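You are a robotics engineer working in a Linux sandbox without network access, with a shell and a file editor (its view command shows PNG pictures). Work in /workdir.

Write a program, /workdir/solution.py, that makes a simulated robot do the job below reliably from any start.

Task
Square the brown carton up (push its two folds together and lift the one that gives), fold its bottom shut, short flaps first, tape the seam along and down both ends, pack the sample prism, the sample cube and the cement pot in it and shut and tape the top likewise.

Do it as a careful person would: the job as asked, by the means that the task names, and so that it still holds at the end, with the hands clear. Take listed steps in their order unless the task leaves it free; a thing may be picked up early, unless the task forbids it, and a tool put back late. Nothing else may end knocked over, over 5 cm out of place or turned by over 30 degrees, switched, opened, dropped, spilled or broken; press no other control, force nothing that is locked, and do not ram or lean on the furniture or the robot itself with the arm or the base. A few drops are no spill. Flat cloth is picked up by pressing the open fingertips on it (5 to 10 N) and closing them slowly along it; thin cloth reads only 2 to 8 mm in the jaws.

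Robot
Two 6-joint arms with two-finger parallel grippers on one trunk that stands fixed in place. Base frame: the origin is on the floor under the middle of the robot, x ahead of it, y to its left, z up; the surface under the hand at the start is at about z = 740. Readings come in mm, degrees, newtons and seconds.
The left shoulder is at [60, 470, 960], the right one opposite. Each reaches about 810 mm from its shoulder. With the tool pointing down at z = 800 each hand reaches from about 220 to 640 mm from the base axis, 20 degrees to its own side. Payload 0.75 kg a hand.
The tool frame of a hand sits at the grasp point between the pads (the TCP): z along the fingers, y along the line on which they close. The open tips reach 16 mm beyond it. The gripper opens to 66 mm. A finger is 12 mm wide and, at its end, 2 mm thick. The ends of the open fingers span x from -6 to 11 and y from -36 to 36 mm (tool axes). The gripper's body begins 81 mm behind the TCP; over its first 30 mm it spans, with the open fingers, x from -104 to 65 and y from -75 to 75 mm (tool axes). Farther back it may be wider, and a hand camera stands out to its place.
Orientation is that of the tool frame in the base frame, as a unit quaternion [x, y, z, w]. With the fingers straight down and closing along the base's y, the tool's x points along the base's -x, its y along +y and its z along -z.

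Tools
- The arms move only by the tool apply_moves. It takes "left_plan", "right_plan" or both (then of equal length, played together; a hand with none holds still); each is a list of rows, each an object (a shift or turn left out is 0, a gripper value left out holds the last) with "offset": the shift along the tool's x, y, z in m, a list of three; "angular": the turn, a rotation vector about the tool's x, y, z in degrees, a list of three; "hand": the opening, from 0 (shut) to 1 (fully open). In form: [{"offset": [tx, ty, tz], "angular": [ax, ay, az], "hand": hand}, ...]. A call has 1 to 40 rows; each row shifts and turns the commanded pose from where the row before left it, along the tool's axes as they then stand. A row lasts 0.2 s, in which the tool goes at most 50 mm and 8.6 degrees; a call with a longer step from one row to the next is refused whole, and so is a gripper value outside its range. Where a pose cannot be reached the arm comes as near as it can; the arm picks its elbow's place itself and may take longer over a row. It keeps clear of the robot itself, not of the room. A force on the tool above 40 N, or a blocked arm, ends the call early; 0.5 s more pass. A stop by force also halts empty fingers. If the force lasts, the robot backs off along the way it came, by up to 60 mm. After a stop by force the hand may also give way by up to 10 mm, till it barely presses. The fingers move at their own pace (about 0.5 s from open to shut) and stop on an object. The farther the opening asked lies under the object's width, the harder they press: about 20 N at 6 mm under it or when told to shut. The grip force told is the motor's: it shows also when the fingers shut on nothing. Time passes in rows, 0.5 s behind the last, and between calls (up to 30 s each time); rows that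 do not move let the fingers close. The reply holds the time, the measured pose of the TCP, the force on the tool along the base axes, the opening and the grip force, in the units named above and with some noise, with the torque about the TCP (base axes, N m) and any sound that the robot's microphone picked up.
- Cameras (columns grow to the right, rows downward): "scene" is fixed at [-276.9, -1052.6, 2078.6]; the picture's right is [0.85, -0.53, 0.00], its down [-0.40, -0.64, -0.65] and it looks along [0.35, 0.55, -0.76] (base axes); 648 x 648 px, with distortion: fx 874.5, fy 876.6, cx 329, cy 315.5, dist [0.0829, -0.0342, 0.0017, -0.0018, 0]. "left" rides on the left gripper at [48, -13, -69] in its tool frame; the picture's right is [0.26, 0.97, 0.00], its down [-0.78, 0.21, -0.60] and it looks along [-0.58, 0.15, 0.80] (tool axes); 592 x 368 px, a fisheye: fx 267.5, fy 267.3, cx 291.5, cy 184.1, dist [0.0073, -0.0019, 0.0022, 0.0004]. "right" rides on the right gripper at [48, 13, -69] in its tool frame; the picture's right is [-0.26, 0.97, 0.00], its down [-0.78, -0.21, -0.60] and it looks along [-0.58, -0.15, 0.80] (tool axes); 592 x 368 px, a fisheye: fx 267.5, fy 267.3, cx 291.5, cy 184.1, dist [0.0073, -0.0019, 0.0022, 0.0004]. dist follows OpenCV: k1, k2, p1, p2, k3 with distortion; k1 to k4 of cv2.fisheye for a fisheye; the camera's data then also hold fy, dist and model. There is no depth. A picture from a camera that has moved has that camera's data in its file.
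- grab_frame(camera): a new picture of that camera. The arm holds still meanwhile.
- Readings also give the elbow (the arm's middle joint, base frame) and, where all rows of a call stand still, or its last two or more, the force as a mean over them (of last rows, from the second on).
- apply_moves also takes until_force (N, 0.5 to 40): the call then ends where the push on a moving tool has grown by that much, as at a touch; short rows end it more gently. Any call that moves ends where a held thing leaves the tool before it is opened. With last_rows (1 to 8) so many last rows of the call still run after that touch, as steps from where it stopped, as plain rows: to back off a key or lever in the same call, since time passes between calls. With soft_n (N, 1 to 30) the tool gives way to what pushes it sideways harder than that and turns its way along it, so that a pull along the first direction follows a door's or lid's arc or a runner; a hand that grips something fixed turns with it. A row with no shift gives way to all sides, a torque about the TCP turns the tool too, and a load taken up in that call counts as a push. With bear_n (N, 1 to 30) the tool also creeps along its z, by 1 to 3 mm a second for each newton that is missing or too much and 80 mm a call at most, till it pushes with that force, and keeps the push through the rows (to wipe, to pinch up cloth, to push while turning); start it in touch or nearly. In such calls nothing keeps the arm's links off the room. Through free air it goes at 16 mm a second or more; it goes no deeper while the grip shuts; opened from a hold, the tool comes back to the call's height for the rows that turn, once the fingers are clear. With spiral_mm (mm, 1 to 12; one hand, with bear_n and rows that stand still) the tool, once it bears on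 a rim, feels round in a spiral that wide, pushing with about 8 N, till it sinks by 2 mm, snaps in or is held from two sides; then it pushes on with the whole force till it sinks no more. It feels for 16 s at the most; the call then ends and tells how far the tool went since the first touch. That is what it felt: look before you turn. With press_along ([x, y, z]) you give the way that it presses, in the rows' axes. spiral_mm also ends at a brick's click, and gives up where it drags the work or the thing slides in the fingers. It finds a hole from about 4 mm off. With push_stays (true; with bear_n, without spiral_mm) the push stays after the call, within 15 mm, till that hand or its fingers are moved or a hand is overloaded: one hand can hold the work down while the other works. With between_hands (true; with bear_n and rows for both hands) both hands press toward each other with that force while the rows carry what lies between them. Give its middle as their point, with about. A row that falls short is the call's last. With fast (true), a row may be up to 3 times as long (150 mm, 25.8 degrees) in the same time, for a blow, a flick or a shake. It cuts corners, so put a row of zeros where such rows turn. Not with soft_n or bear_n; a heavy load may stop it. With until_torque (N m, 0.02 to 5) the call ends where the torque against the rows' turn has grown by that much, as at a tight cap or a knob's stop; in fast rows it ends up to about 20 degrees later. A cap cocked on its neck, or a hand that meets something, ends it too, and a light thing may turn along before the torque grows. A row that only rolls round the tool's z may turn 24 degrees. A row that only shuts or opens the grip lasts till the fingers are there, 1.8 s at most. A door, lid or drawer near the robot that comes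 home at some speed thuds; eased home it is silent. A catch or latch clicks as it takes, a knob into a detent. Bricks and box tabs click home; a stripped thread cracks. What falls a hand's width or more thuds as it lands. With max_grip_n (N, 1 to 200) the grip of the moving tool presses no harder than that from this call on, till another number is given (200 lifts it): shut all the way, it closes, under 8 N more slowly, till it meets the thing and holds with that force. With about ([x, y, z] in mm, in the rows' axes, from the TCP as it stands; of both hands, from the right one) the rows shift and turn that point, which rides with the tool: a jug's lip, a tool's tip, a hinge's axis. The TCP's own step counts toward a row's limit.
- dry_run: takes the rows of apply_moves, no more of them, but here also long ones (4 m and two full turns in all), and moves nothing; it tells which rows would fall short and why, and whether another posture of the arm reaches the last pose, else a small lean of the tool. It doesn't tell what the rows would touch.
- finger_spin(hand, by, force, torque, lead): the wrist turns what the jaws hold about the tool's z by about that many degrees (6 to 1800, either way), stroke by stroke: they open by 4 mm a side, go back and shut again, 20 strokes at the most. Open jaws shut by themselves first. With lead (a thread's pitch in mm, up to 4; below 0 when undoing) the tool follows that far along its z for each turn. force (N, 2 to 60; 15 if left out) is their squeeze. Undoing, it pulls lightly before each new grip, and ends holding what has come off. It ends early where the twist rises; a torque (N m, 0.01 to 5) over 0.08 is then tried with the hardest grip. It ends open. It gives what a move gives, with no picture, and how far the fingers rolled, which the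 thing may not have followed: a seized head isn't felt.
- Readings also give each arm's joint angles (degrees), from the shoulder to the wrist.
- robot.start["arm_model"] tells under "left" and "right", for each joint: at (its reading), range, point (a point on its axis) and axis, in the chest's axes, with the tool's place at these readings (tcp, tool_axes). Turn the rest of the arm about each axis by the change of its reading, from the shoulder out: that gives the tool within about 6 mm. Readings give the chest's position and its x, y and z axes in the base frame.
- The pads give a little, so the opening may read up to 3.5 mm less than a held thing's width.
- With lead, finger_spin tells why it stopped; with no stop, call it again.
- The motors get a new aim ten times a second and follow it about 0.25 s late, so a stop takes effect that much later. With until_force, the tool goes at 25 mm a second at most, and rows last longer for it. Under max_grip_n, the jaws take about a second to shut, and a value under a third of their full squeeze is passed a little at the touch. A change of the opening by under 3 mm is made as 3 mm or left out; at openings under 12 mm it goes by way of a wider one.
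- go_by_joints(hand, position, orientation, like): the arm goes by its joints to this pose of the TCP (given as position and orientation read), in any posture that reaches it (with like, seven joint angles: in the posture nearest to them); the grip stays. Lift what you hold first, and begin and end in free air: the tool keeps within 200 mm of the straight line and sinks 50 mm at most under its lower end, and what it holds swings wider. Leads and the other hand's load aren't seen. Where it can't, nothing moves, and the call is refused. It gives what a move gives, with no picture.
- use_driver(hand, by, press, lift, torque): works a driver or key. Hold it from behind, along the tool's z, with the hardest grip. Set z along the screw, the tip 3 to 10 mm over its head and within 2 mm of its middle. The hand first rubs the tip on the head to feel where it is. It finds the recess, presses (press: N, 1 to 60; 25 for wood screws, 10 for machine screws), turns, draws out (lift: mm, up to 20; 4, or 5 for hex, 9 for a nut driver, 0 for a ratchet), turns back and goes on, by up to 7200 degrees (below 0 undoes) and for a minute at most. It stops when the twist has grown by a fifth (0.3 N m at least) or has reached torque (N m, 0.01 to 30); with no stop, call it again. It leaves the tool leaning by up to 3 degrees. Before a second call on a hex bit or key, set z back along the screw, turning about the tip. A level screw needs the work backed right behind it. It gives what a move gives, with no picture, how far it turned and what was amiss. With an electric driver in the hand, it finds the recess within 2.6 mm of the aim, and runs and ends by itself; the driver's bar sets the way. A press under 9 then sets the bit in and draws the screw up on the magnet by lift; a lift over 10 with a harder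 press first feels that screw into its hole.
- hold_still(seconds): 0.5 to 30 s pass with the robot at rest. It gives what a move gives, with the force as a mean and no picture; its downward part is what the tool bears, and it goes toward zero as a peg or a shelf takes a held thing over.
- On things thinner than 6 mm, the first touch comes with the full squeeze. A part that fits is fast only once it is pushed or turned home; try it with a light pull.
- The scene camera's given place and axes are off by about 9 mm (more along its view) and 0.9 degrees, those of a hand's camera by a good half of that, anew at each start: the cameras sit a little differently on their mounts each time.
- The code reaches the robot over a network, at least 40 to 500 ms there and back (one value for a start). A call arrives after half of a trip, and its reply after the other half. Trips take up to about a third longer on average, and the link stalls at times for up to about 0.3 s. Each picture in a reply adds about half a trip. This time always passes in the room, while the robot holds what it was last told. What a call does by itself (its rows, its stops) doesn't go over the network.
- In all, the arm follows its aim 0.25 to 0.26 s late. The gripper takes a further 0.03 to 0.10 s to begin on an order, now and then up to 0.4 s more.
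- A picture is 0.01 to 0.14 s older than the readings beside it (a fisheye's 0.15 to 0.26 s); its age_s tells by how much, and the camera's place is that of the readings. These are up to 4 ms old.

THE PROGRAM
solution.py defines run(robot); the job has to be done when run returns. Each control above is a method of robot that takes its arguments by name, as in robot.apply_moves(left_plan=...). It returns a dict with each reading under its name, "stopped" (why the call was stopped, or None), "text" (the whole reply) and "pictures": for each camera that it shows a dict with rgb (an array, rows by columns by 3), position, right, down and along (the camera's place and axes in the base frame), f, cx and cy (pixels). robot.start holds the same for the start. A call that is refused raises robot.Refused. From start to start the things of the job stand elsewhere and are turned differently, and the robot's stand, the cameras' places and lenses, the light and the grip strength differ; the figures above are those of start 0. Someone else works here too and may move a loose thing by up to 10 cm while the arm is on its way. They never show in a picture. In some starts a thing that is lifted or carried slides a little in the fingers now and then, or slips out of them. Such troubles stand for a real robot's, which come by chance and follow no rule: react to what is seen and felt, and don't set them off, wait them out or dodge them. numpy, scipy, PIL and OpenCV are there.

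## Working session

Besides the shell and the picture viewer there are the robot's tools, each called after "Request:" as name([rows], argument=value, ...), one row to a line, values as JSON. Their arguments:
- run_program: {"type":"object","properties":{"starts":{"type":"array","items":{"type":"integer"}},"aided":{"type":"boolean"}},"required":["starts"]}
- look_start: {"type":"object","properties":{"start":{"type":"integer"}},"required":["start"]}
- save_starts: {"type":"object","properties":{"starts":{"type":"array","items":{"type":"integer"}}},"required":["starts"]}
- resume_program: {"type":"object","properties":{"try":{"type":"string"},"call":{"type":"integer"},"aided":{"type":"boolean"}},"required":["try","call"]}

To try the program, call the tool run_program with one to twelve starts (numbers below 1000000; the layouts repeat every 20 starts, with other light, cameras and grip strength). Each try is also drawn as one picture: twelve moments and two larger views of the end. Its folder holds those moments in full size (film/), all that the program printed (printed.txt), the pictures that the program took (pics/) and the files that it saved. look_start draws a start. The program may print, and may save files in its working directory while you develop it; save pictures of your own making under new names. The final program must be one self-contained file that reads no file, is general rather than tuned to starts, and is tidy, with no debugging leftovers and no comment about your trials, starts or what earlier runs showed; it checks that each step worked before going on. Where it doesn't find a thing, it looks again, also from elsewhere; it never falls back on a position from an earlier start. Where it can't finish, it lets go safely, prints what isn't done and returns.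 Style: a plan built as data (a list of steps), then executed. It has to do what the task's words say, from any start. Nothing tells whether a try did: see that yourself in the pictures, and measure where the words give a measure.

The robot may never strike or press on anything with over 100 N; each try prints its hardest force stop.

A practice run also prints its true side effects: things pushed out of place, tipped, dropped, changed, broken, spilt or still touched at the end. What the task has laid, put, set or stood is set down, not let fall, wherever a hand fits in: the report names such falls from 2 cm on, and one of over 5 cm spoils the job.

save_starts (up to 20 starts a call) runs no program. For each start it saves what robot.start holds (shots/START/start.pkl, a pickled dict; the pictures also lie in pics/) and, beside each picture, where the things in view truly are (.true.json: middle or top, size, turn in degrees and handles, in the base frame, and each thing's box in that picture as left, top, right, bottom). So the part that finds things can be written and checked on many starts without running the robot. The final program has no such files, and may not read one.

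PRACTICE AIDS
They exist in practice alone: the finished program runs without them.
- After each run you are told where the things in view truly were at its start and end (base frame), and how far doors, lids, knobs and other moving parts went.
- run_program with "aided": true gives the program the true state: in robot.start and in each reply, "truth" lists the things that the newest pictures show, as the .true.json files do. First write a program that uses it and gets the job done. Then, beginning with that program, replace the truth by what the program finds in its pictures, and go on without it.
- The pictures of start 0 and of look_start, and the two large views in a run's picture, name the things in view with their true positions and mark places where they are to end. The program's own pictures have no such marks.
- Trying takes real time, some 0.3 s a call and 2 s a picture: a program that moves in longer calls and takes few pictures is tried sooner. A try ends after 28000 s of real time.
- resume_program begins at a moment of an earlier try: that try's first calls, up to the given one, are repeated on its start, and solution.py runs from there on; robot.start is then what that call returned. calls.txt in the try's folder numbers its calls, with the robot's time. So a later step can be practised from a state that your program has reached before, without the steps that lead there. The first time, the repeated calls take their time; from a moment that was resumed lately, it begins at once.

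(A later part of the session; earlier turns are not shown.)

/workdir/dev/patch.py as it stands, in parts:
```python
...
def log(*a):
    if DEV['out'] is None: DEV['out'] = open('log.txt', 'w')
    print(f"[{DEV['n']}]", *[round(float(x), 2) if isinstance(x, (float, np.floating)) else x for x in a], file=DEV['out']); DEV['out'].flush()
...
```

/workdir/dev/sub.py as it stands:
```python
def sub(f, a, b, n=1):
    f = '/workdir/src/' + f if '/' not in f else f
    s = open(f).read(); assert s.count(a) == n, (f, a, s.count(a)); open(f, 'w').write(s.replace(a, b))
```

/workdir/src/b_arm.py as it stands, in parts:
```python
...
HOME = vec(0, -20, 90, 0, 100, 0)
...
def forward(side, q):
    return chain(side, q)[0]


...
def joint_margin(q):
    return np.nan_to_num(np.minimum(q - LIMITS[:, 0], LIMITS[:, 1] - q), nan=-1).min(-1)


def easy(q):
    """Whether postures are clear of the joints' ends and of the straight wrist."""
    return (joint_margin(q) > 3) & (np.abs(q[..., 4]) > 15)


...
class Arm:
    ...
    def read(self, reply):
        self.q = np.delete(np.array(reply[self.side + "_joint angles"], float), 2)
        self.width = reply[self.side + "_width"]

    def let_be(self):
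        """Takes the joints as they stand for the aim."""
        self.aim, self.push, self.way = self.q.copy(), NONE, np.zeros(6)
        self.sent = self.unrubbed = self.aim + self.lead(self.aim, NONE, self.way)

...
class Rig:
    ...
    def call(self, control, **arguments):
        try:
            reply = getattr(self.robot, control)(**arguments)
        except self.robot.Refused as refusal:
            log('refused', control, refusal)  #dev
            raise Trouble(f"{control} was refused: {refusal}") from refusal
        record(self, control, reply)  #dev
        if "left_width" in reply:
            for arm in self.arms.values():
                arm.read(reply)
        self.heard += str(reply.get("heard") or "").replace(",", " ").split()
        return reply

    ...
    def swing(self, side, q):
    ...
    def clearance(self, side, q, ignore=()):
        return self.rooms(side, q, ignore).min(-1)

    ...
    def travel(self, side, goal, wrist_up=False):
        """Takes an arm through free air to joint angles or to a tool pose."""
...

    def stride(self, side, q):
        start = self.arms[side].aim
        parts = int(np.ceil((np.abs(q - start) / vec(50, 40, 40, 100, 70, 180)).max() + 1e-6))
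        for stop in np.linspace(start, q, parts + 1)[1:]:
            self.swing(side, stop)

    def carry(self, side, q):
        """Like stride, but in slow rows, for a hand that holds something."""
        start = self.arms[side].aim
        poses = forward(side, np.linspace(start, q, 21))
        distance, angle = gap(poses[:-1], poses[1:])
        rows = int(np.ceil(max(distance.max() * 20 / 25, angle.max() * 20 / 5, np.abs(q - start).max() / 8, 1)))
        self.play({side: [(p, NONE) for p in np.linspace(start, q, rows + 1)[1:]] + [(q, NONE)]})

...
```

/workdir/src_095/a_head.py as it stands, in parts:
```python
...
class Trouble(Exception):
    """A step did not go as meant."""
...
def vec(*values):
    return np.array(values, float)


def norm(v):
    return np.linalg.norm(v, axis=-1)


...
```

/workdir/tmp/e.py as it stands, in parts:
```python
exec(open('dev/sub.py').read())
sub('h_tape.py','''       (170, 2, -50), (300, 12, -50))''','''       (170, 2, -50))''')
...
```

```bash
cd /workdir; cat > dev/x64 <<'EOF'

def probe(job):
    rng = np.random.default_rng(1)
    arm = job.right
    job.travel('right', HOME); job.travel('left', HOME)
    n = 0
    while n < 110:
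        start = arm.aim.copy()
        q = start + rng.uniform(-1, 1, 6) * vec(40, 35, 35, 90, 70, 120)
        T = forward('right', q)
        if joint_margin(q) < 6 or abs(q[0] - 10) > 50 or q[1] < -75 or q[2] < 50 or q[2] > 150 or T[2, 3] < 1100 or T[2, 3] > 1480 or T[1, 3] > -150: continue
        if job.clearance('right', np.linspace(start, q, 20)).min() < 50: continue
        n += 1
        P = forward('right', np.linspace(start, q, 30))[:, :3, 3]
        dev = norm(P - np.linspace(P[0], P[-1], 30)).max()
        try:
            job.swing('right', q); ok = 'ok'
        except Trouble as e: ok = 'no'
        log('P', ok, *np.round(start), *np.round(q), *np.round(T[:3, 3]), P[:, 2].max(), min(P[0, 2], P[-1, 2]) - P[:, 2].min(), dev)
PLAN = [s._replace(action=probe) if s.name == 'centre bottom' else s for s in PLAN]
EOF
dev/build extra dev/x64 from 107:34 "centre bottom#1" until "shut bottom"; cat dev/build | head -40
```

```text
#!/usr/bin/env python3
"""build [final] [from TRY[:START] STEP] [until STEP] [extra FILE]"""
import sys, glob, os, pickle, re
os.chdir('/workdir'); a = sys.argv[1:]
src = ''.join(open(f).read() for f in sorted(glob.glob('src/[a-z]_*.py')))
if 'final' in a: src = ''.join(l for l in src.splitlines(True) if not l.rstrip().endswith('#dev'))
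else:
    src += open('dev/patch.py').read()
    if 'extra' in a: src += open('dev/' + a[a.index('extra') + 1]).read()
    if 'from' in a:
        t, step = a[a.index('from') + 1:][:2]; t = t.split(':')
        d = glob.glob(f'runs/{int(t[0]):03d}_start{t[1] if len(t) > 1 else "*"}')[0]
        s = [s for s in pickle.load(open(d + '/dev.pkl', 'rb'))['states'] if s[0].startswith(step.split('#')[0])][int((step + '#-1').split('#')[1])]
        name = a[a.index('as') + 1] if 'as' in a else s[0]
        src += f'RESUME = {(name, s[1], s[2])!r}\n'; print(d, 'call', s[1], s[0])
    if 'upset' in a: src += 'UPSET = True\n'
    if 'until' in a: src += f"UNTIL = [s.name for s in PLAN if s.name.startswith({a[a.index('until') + 1]!r})][0]\n"
compile(src, 'solution.py', 'exec'); open('solution.py', 'w').write(src)Traceback (most recent call last):
  File "/workdir/dev/build", line 9, in <module>
    if 'extra' in a: src += open('dev/' + a[a.index('extra') + 1]).read()
                            ~~~~^^^^^^^^^^^^^^^^^^^^^^^^^^^^^^^^^^
FileNotFoundError: [Errno 2] No such file or directory: 'dev/dev/x64'
```

```bash
cd /workdir; dev/build extra x64 from 108:34 "centre bottom" until "shut bottom"
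```

```text
runs/108_start34 call 393 centre bottom
```

Request:
resume_program(try="runs/107_start34", call=393, aided=true)

```text
start 34: the program ran to its end; ended at 841 s after 115 calls; force stops 0; side effects: none; picture: runs/109_start34/film.png
truly, at the start (base frame, mm): sample prism middle [536.0, 168.0, 760.0], turned -50.0 degrees; brown carton inside top [350.0, -165.0, 828.0], turned -90.0 degrees; sample cube middle [318.0, 72.0, 765.0], turned -53.0 degrees; cement pot middle [417.0, 162.0, 763.0], turned 175.0 degrees; brown carton left bottom flap middle [305.0, -130.0, 749.0], turned to 0.0 degrees (shut 90.0, open 0.0); brown carton front bottom flap middle [301.0, -165.0, 742.0], turned to 0.0 degrees (shut 90.0, open 0.0); brown carton left wall middle [400.0, -130.0, 749.0], turned to 2.0 degrees (shut 90.0, open 0.0); brown carton back bottom flap middle [301.0, -335.0, 752.0], turned to 0.0 degrees (shut 90.0, open 0.0); brown carton left top flap middle [495.0, -130.0, 749.0], turned to 0.0 degrees (shut 90.0, open 0.0); brown carton back wall middle [400.0, -335.0, 752.0], turned to 178.0 degrees (shut 90.0, open 0.0); brown carton front top flap middle [499.0, -165.0, 742.0], turned to 0.0 degrees (shut 90.0, open 0.0); brown carton right bottom flap middle [305.0, -370.0, 745.0], turned to -0.0 degrees (shut 90.0, open 0.0); brown carton right wall middle [400.0, -370.0, 745.0], turned to 2.0 degrees (shut 90.0, open 0.0); brown carton back top flap middle [499.0, -335.0, 752.0], turned to 0.0 degrees (shut 90.0, open 0.0); brown carton right top flap middle [495.0, -370.0, 745.0], turned to -0.0 degrees (shut 90.0, open 0.0)
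truly, at the end (base frame, mm): brown carton middle [223.0, -140.0, 881.0], turned -69.0 degrees; sample prism middle [505.0, 187.0, 760.0], turned -50.0 degrees; brown carton inside top [304.0, -110.0, 931.0], turned -69.0 degrees; brown carton right bottom flap middle [349.0, -273.0, 976.0], turned to 1.3 degrees (shut 90.0, open 0.0); brown carton right wall middle [349.0, -274.0, 881.0], turned to 55.6 degrees (shut 90.0, open 0.0); brown carton back bottom flap middle [392.0, -179.0, 980.0], turned to -1.1 degrees (shut 90.0, open 0.0); brown carton front bottom flap middle [222.0, -141.0, 980.0], turned to -1.3 degrees (shut 90.0, open 0.0); brown carton back wall middle [391.0, -179.0, 881.0], turned to 124.4 degrees (shut 90.0, open 0.0); brown carton right top flap middle [349.0, -274.0, 787.0], turned to -0.4 degrees (shut 90.0, open 0.0); brown carton left bottom flap middle [265.0, -47.0, 976.0], turned to 1.4 degrees (shut 90.0, open 0.0); blue tape gun middle [414.0, -606.0, 769.0], turned 10.0 degrees; brown carton back top flap middle [391.0, -180.0, 783.0], turned to 1.2 degrees (shut 90.0, open 0.0); brown carton front top flap middle [222.0, -141.0, 783.0], turned to -0.8 degrees (shut 90.0, open 0.0); brown carton left wall middle [265.0, -46.0, 881.0], turned to 55.6 degrees (shut 90.0, open 0.0)
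truly, parts that move: brown carton left bottom flap turns from 90 (shut) to 0 (open) degrees: 0 at the start, 0 to 1.4 on the way, 1.4 at the end; brown carton front bottom flap turns from 90 (shut) to 0 (open) degrees: 0 at the start, -1.3 to 0 on the way, -1.3 at the end; brown carton left wall turns from 90 (shut) to 0 (open) degrees: 2 at the start, 2 to 55.6 on the way, 55.6 at the end; brown carton back bottom flap turns from 90 (shut) to 0 (open) degrees: 0 at the start, -1.1 to 0 on the way, -1.1 at the end; brown carton left top flap turns from 90 (shut) to 0 (open) degrees: 0 at the start, 0 to 0 on the way, 0 at the end; brown carton back wall turns from 90 (shut) to 0 (open) degrees: 178 at the start, 124.4 to 178 on the way, 124.4 at the end; brown carton front top flap turns from 90 (shut) to 0 (open) degrees: 0 at the start, -0.8 to 0 on the way, -0.8 at the end; brown carton right bottom flap turns from 90 (shut) to 0 (open) degrees: -0 at the start, -0 to 1.3 on the way, 1.3 at the end
```

```bash
cd /workdir; grep " P " runs/109_start34/log.txt | sed 's/\.0 / /g' | awk '{print}' | grep " no " | cut -d' ' -f3-; echo; grep " P ok" runs/109_start34/log.txt | sed 's/\.0 / /g' | cut -d' ' -f3- | sort -k16 -n -r | head -20;  grep -c " P ok" runs/109_start34/log.txt
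```

```text
no -21 -43 106 -11 104 91 6 -73 129 -71 87 47 102 -656 1225 1225.21 0 14.98
no -21 -43 106 -11 104 91 -6 -65 99 -100 71 72 -27 -649 1461 1461.07 0 64.15
no -21 -43 106 -11 104 91 19 -61 89 -88 70 154 75 -664 1478 1477.56 0 44.29
no -8 -44 99 18 57 92 12 -71 120 78 12 122 170 -406 1429 1429.28 0 54.21
no -8 -44 99 18 57 92 -32 -62 98 22 54 102 201 -487 1400 1400.46 0 14.97
no -12 -36 105 23 86 6 -11 -62 107 31 86 -64 183 -389 1258 1258.16 0 8.51
no -12 -36 105 23 86 6 17 -7 114 110 119 85 237 -243 1262 1262.01 10.15 67.56
no -18 -46 143 -39 -4 -91 3 -70 122 -78 11 -10 199 -502 1417 1416.87 0 38.04
no -19 10 91 -145 14 62 -14 23 78 -80 1 -22 701 -639 1116 1188.63 0 12.78
no 50 -50 102 -58 99 89 52 -72 84 -22 57 104 90 -531 1476 1475.82 0 51.03
no 50 -50 102 -58 99 89 14 -69 106 -72 58 42 130 -619 1413 1413.44 0 33.11
no 50 -50 102 -58 99 89 47 -29 113 -141 97 14 265 -433 1432 1431.73 0 56.28
no 4 -34 85 39 43 -95 33 -64 101 -40 44 -66 199 -488 1435 1443.69 7.82 26.92
no -34 -62 86 56 90 14 -29 -34 115 105 36 29 409 -532 1339 1417.13 0 65.29
no -28 -45 108 145 -44 -131 -21 -66 130 59 -82 -99 -0 -629 1373 1373.4 7.29 47.97
no -3 -55 105 83 -58 -142 2 -31 118 17 -98 -48 221 -520 1452 1464.06 0 41.37
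no 16 -53 136 77 42 -99 8 -74 108 89 81 -79 -57 -288 1374 1375.25 0 50.35
no -26 -18 119 118 70 -145 -10 -52 136 164 113 -111 71 -419 1391 1400.07 0 62.81

ok -19 -33 57 59 93 -39 -37 -29 61 59 83 -21 292 -430 1475 1475.17 0 7.97
ok 39 -29 100 50 -8 49 19 -13 80 111 20 -40 451 -271 1474 1474.12 2.89 22.3
ok -8 -44 99 18 57 92 -31 -25 83 92 59 45 377 -459 1473 1473.41 0 34.08
ok 33 -69 120 24 62 106 11 -41 104 111 34 49 285 -319 1469 1468.87 0 61.73
ok -2 -42 83 68 88 153 -29 -46 78 127 110 131 5 -268 1469 1468.83 0 13.41
ok 4 -27 59 -10 119 76 -19 -33 57 59 93 -39 208 -339 1467 1466.92 0 26.41
ok -28 -45 108 145 -44 -131 -3 -55 105 83 -58 -142 139 -643 1455 1455 0 12.43
ok -6 -43 77 -13 64 3 -5 -23 62 35 68 -81 364 -390 1452 1452.38 1.92 13.15
ok 2 -60 115 11 92 -29 4 -34 85 39 43 -95 346 -362 1444 1443.69 0 21.57
ok -21 -43 106 -11 104 91 -6 -43 77 -13 64 3 258 -530 1443 1443.4 0 39.56
ok 10 -58 127 51 12 -78 -10 -71 105 1 34 -145 152 -484 1434 1434.39 0 16.75
ok 50 -26 116 76 -57 122 39 -29 100 50 -8 49 364 -255 1433 1433.48 0 19.06
ok -3 -55 105 83 -58 -142 1 -64 118 71 -56 -33 122 -625 1432 1455 0 1.35
ok 1 -32 85 -21 67 -6 10 -50 78 60 87 14 70 -293 1426 1426.12 0 58.07
ok 47 -46 116 38 8 -115 42 -27 110 -25 -38 -6 288 -193 1425 1425.83 0 42.01
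ok -31 -25 83 92 59 45 -4 -56 106 148 119 84 -89 -367 1422 1488.35 0 103.8
ok 11 -41 104 111 34 49 -2 -42 83 68 88 153 171 -288 1405 1478 0 39.81
ok 1 -54 106 -53 97 -27 -32 -57 110 -41 31 39 198 -636 1391 1391.38 0 21.2
ok 8 -54 113 17 26 -67 26 -60 114 60 38 -134 173 -296 1382 1381.66 0.15 18.03
ok 4 -34 85 39 43 -95 -34 -62 86 56 90 14 144 -326 1382 1444.02 0 38.89
92
```

```bash
cd /workdir; python3 - <<'EOF'
s=open('dev/x64').read()
s=s.replace("""        log('P', ok,""","""        if ok == 'no':
            res = ''
            for k in range(6):
                p = q + np.random.default_rng(k).uniform(-1, 1, 6) * (0.3, 0.3, 2, 2, 6, 6)[k]
                try: job.swing('right', p); res += 'o'; job.stride('right', start)
                except Trouble: res += '-'
                if np.abs(arm.aim - start).max() > 1: job.carry('right', start)
            try: job.swing('right', (q + start) / 2); res += ' h'; job.swing('right', q); res += 'H'
            except Trouble: res += ' x'
            try: job.carry('right', start); job.carry('right', q); res += f' carry {np.abs(arm.q - q).max():.1f}'; job.carry('right', start)
            except Trouble as e: res += ' carry fails ' + str(e)[:60]
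            if np.abs(arm.q - start).max() > 10: arm.let_be()
            log('R', res, *np.round(start), '>', *np.round(q))
        log('P', ok,""").replace("n < 110","n < 80")
open('dev/x64','w').write(s)
EOF
dev/build extra x64 from 108:34 "centre bottom" until "shut bottom"
```

```text
runs/108_start34 call 393 centre bottom
```

Request:
resume_program(try="runs/107_start34", call=393, aided=true)

```text
start 34: the program ran to its end; ended at 1462 s after 465 calls; force stops 0; side effects: none; picture: runs/110_start34/film.png
truly, at the start (base frame, mm): sample prism middle [536.0, 168.0, 760.0], turned -50.0 degrees; brown carton inside top [350.0, -165.0, 828.0], turned -90.0 degrees; sample cube middle [318.0, 72.0, 765.0], turned -53.0 degrees; cement pot middle [417.0, 162.0, 763.0], turned 175.0 degrees; brown carton left bottom flap middle [305.0, -130.0, 749.0], turned to 0.0 degrees (shut 90.0, open 0.0); brown carton front bottom flap middle [301.0, -165.0, 742.0], turned to 0.0 degrees (shut 90.0, open 0.0); brown carton left wall middle [400.0, -130.0, 749.0], turned to 2.0 degrees (shut 90.0, open 0.0); brown carton back bottom flap middle [301.0, -335.0, 752.0], turned to 0.0 degrees (shut 90.0, open 0.0); brown carton left top flap middle [495.0, -130.0, 749.0], turned to 0.0 degrees (shut 90.0, open 0.0); brown carton back wall middle [400.0, -335.0, 752.0], turned to 178.0 degrees (shut 90.0, open 0.0); brown carton front top flap middle [499.0, -165.0, 742.0], turned to 0.0 degrees (shut 90.0, open 0.0); brown carton right bottom flap middle [305.0, -370.0, 745.0], turned to -0.0 degrees (shut 90.0, open 0.0); brown carton right wall middle [400.0, -370.0, 745.0], turned to 2.0 degrees (shut 90.0, open 0.0); brown carton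 back top flap middle [499.0, -335.0, 752.0], turned to 0.0 degrees (shut 90.0, open 0.0); brown carton right top flap middle [495.0, -370.0, 745.0], turned to -0.0 degrees (shut 90.0, open 0.0)
truly, at the end (base frame, mm): brown carton middle [223.0, -140.0, 881.0], turned -69.0 degrees; sample prism middle [505.0, 187.0, 760.0], turned -50.0 degrees; brown carton inside top [304.0, -110.0, 931.0], turned -69.0 degrees; sample cube middle [324.0, 280.0, 765.0], turned -36.0 degrees; cement pot middle [440.0, 136.0, 763.0], turned 154.0 degrees; brown carton right bottom flap middle [349.0, -273.0, 976.0], turned to 1.3 degrees (shut 90.0, open 0.0); brown carton front bottom flap middle [222.0, -141.0, 980.0], turned to -1.3 degrees (shut 90.0, open 0.0); brown carton back bottom flap middle [392.0, -179.0, 980.0], turned to -1.1 degrees (shut 90.0, open 0.0); brown carton left bottom flap middle [265.0, -47.0, 976.0], turned to 1.4 degrees (shut 90.0, open 0.0); brown carton right wall middle [349.0, -274.0, 881.0], turned to 55.6 degrees (shut 90.0, open 0.0); brown carton back wall middle [391.0, -179.0, 881.0], turned to 124.4 degrees (shut 90.0, open 0.0)
truly, parts that move: brown carton left bottom flap turns from 90 (shut) to 0 (open) degrees: 0 at the start, 0 to 1.4 on the way, 1.4 at the end; brown carton front bottom flap turns from 90 (shut) to 0 (open) degrees: 0 at the start, -1.3 to 0 on the way, -1.3 at the end; brown carton left wall turns from 90 (shut) to 0 (open) degrees: 2 at the start, 2 to 55.6 on the way, 55.6 at the end; brown carton back bottom flap turns from 90 (shut) to 0 (open) degrees: 0 at the start, -1.1 to 0 on the way, -1.1 at the end; brown carton left top flap turns from 90 (shut) to 0 (open) degrees: 0 at the start, 0 to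 0 on the way, 0 at the end; brown carton back wall turns from 90 (shut) to 0 (open) degrees: 178 at the start, 124.4 to 178 on the way, 124.4 at the end; brown carton front top flap turns from 90 (shut) to 0 (open) degrees: 0 at the start, -0.8 to 0 on the way, -0.8 at the end; brown carton right bottom flap turns from 90 (shut) to 0 (open) degrees: -0 at the start, -0 to 1.3 on the way, 1.3 at the end
centre bottom: right hand out of reach, approached as far as the arm can: row 12 (row 12: the arm would meet the robot's body
```

```bash
cd /workdir; grep " R " runs/110_start34/log.txt | sed 's/\.0 / /g' | cut -d' ' -f3-
```

```text
------ h x carry 1 -21 -43 106 -11 104 91 > 6 -73 129 -71 87 47.0
------ hH carry 0.7 -21 -43 106 -11 104 91 > -6 -65 99 -100 71 72.0
-o---o hH carry 0.7 -21 -43 106 -11 104 91 > 19 -61 89 -88 70 154.0
------ hH carry 1.6 -8 -44 99 18 57 92 > 12 -71 120 78 12 122.0
-----o hH carry fails right hand out of reach, approached as far as the arm can: r -8 -44 99 18 57 92 > -32 -62 98 22 54 102.0
------ hH carry 0.5 -15 -54 98 12 55 103 > -3 -70 113 -39 30 113.0
----o-o- x carry 16 -8 -69 126 -9 44 -5 > 9 -65 120 66 94 -72.0
---o-o hH carry 0.3 -16 -39 91 -54 75 -44 > 1 -24 112 -95 92 29.0
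------ x carry 0.5 -16 -39 91 -54 75 -44 > 15 -11 119 -126 57 -54.0
------ hH carry 10.6 -23 -66 104 -93 111 -16 > -5 -68 124 -118 117 -47.0
------ hH carry 2.4 -33 -33 132 -71 36 -88 > -10 -64 113 -12 52 -85.0
----o- hH carry 0.1 -19 -47 129 -91 -14 -123 > 18 -34 144 -1 -52 -98.0
------ x carry 44 18 -64 127 -24 -13 -49 > 10 -63 118 -27 12 21.0
------ h x carry 2.3 -21 -43 106 -11 104 91 > 6 -73 129 -71 87 47.0
------ hH carry 0.9 -21 -43 106 -11 104 91 > -6 -65 99 -100 71 72.0
-o---o hH carry 0.6 -21 -43 106 -11 104 91 > 19 -61 89 -88 70 154.0
------ hH carry 2.7 -8 -44 99 18 57 92 > 12 -71 120 78 12 122.0
-----o hH carry 1.4 -8 -44 99 18 57 92 > -32 -62 98 22 54 102.0
------ hH carry 1.4 -12 -36 105 23 86 6 > -11 -62 107 31 86 -64.0
------ h x carry 0.2 -12 -36 105 23 86 6 > 17 -7 114 110 119 85.0
------ x carry 45.4 carry fails right hand out of reach, approached as far as the arm can: r -18 -46 143 -39 -4 -91 > 3 -70 122 -78 11 -10.0
o-o--o-o-- hH carry fails right hand out of reach, approached as far as the arm can: r -9 -69 122 -32 4 -51 > -31 -62 124 -42 16 24.0
------ x carry 0.3 -5 -47 100 77 116 -66 > 18 -15 129 132 106 -2.0
----oo hH carry 2.8 -17 -32 119 -74 41 -162 > -4 -55 95 -1 100 -109.0
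-----o hH carry 0.5 37 -16 102 -13 -1 165 > 6 -49 109 -95 -64 144.0
```

```bash
cd /workdir; grep -n -A4 "class Trouble" src/a_head.py; python3 - <<'EOF'
exec(open('dev/sub.py').read())
sub('src/b_arm.py','''            raise Trouble(f"{control} was refused: {refusal}") from refusal''','''            raise Refusal(f"{control} was refused: {refusal}") from refusal''',1)
sub('src/b_arm.py','''    def stride(self, side, q):
        start = self.arms[side].aim
        parts = int(np.ceil((np.abs(q - start) / vec(50, 40, 40, 100, 70, 180)).max() + 1e-6))
        for stop in np.linspace(start, q, parts + 1)[1:]:
            self.swing(side, stop)
''','''    def stride(self, side, q, longest=1.0):
        """Goes straight to joint angles in swings; a swing that is refused is made in shorter ones, or in rows."""
        arm = self.arms[side]
        length = (np.abs(q - arm.aim) / vec(50, 40, 40, 100, 70, 180)).max() + 1e-6
        parts = int(np.ceil(length / longest))
        for stop in np.linspace(arm.aim, q, parts + 1)[1:]:
            try:
                self.swing(side, stop)
            except Refusal:
                if length / parts > 0.3:
                    self.stride(side, stop, 0.51 * length / parts)
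                elif easy(np.linspace(arm.aim, stop, 5)).all():
                    self.carry(side, stop)
                else:
                    raise
''',1)
EOF
cat dev/sub.py
```

```text
21:class Trouble(Exception):
22-    """A step did not go as meant."""
23-
24-
25-# ------------------------------------------------------------------------------------ geometry
def sub(f, a, b, n=1):
    f = '/workdir/src/' + f if '/' not in f else f
    s = open(f).read(); assert s.count(a) == n, (f, a, s.count(a)); open(f, 'w').write(s.replace(a, b))
```

```bash
cd /workdir; python3 - <<'EOF'
exec(open('dev/sub.py').read())
sub('src/a_head.py','''    """A step did not go as meant."""
''','''    """A step did not go as meant."""


class Refusal(Trouble):
    """The robot refused a call, and nothing has moved."""
''',1)
EOF
dev/build; python3 -c "
import ast;ast.parse(open('solution.py').read())"; tail -3 solution.py | cut -c1-100
```

```text
    t = true('blue tape gun'); c = true('inside top'); C = level(*c['centre'][:2], job.carton.frame[
    q = t and apply(inv(C) @ job.right.tool() @ true_hold(job), ROLLER)
    log('  roll', tuple(round(float(x), 1) if x % 1 else int(x) for x in w), f'sw {job.seat[0]:.1f}/
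```

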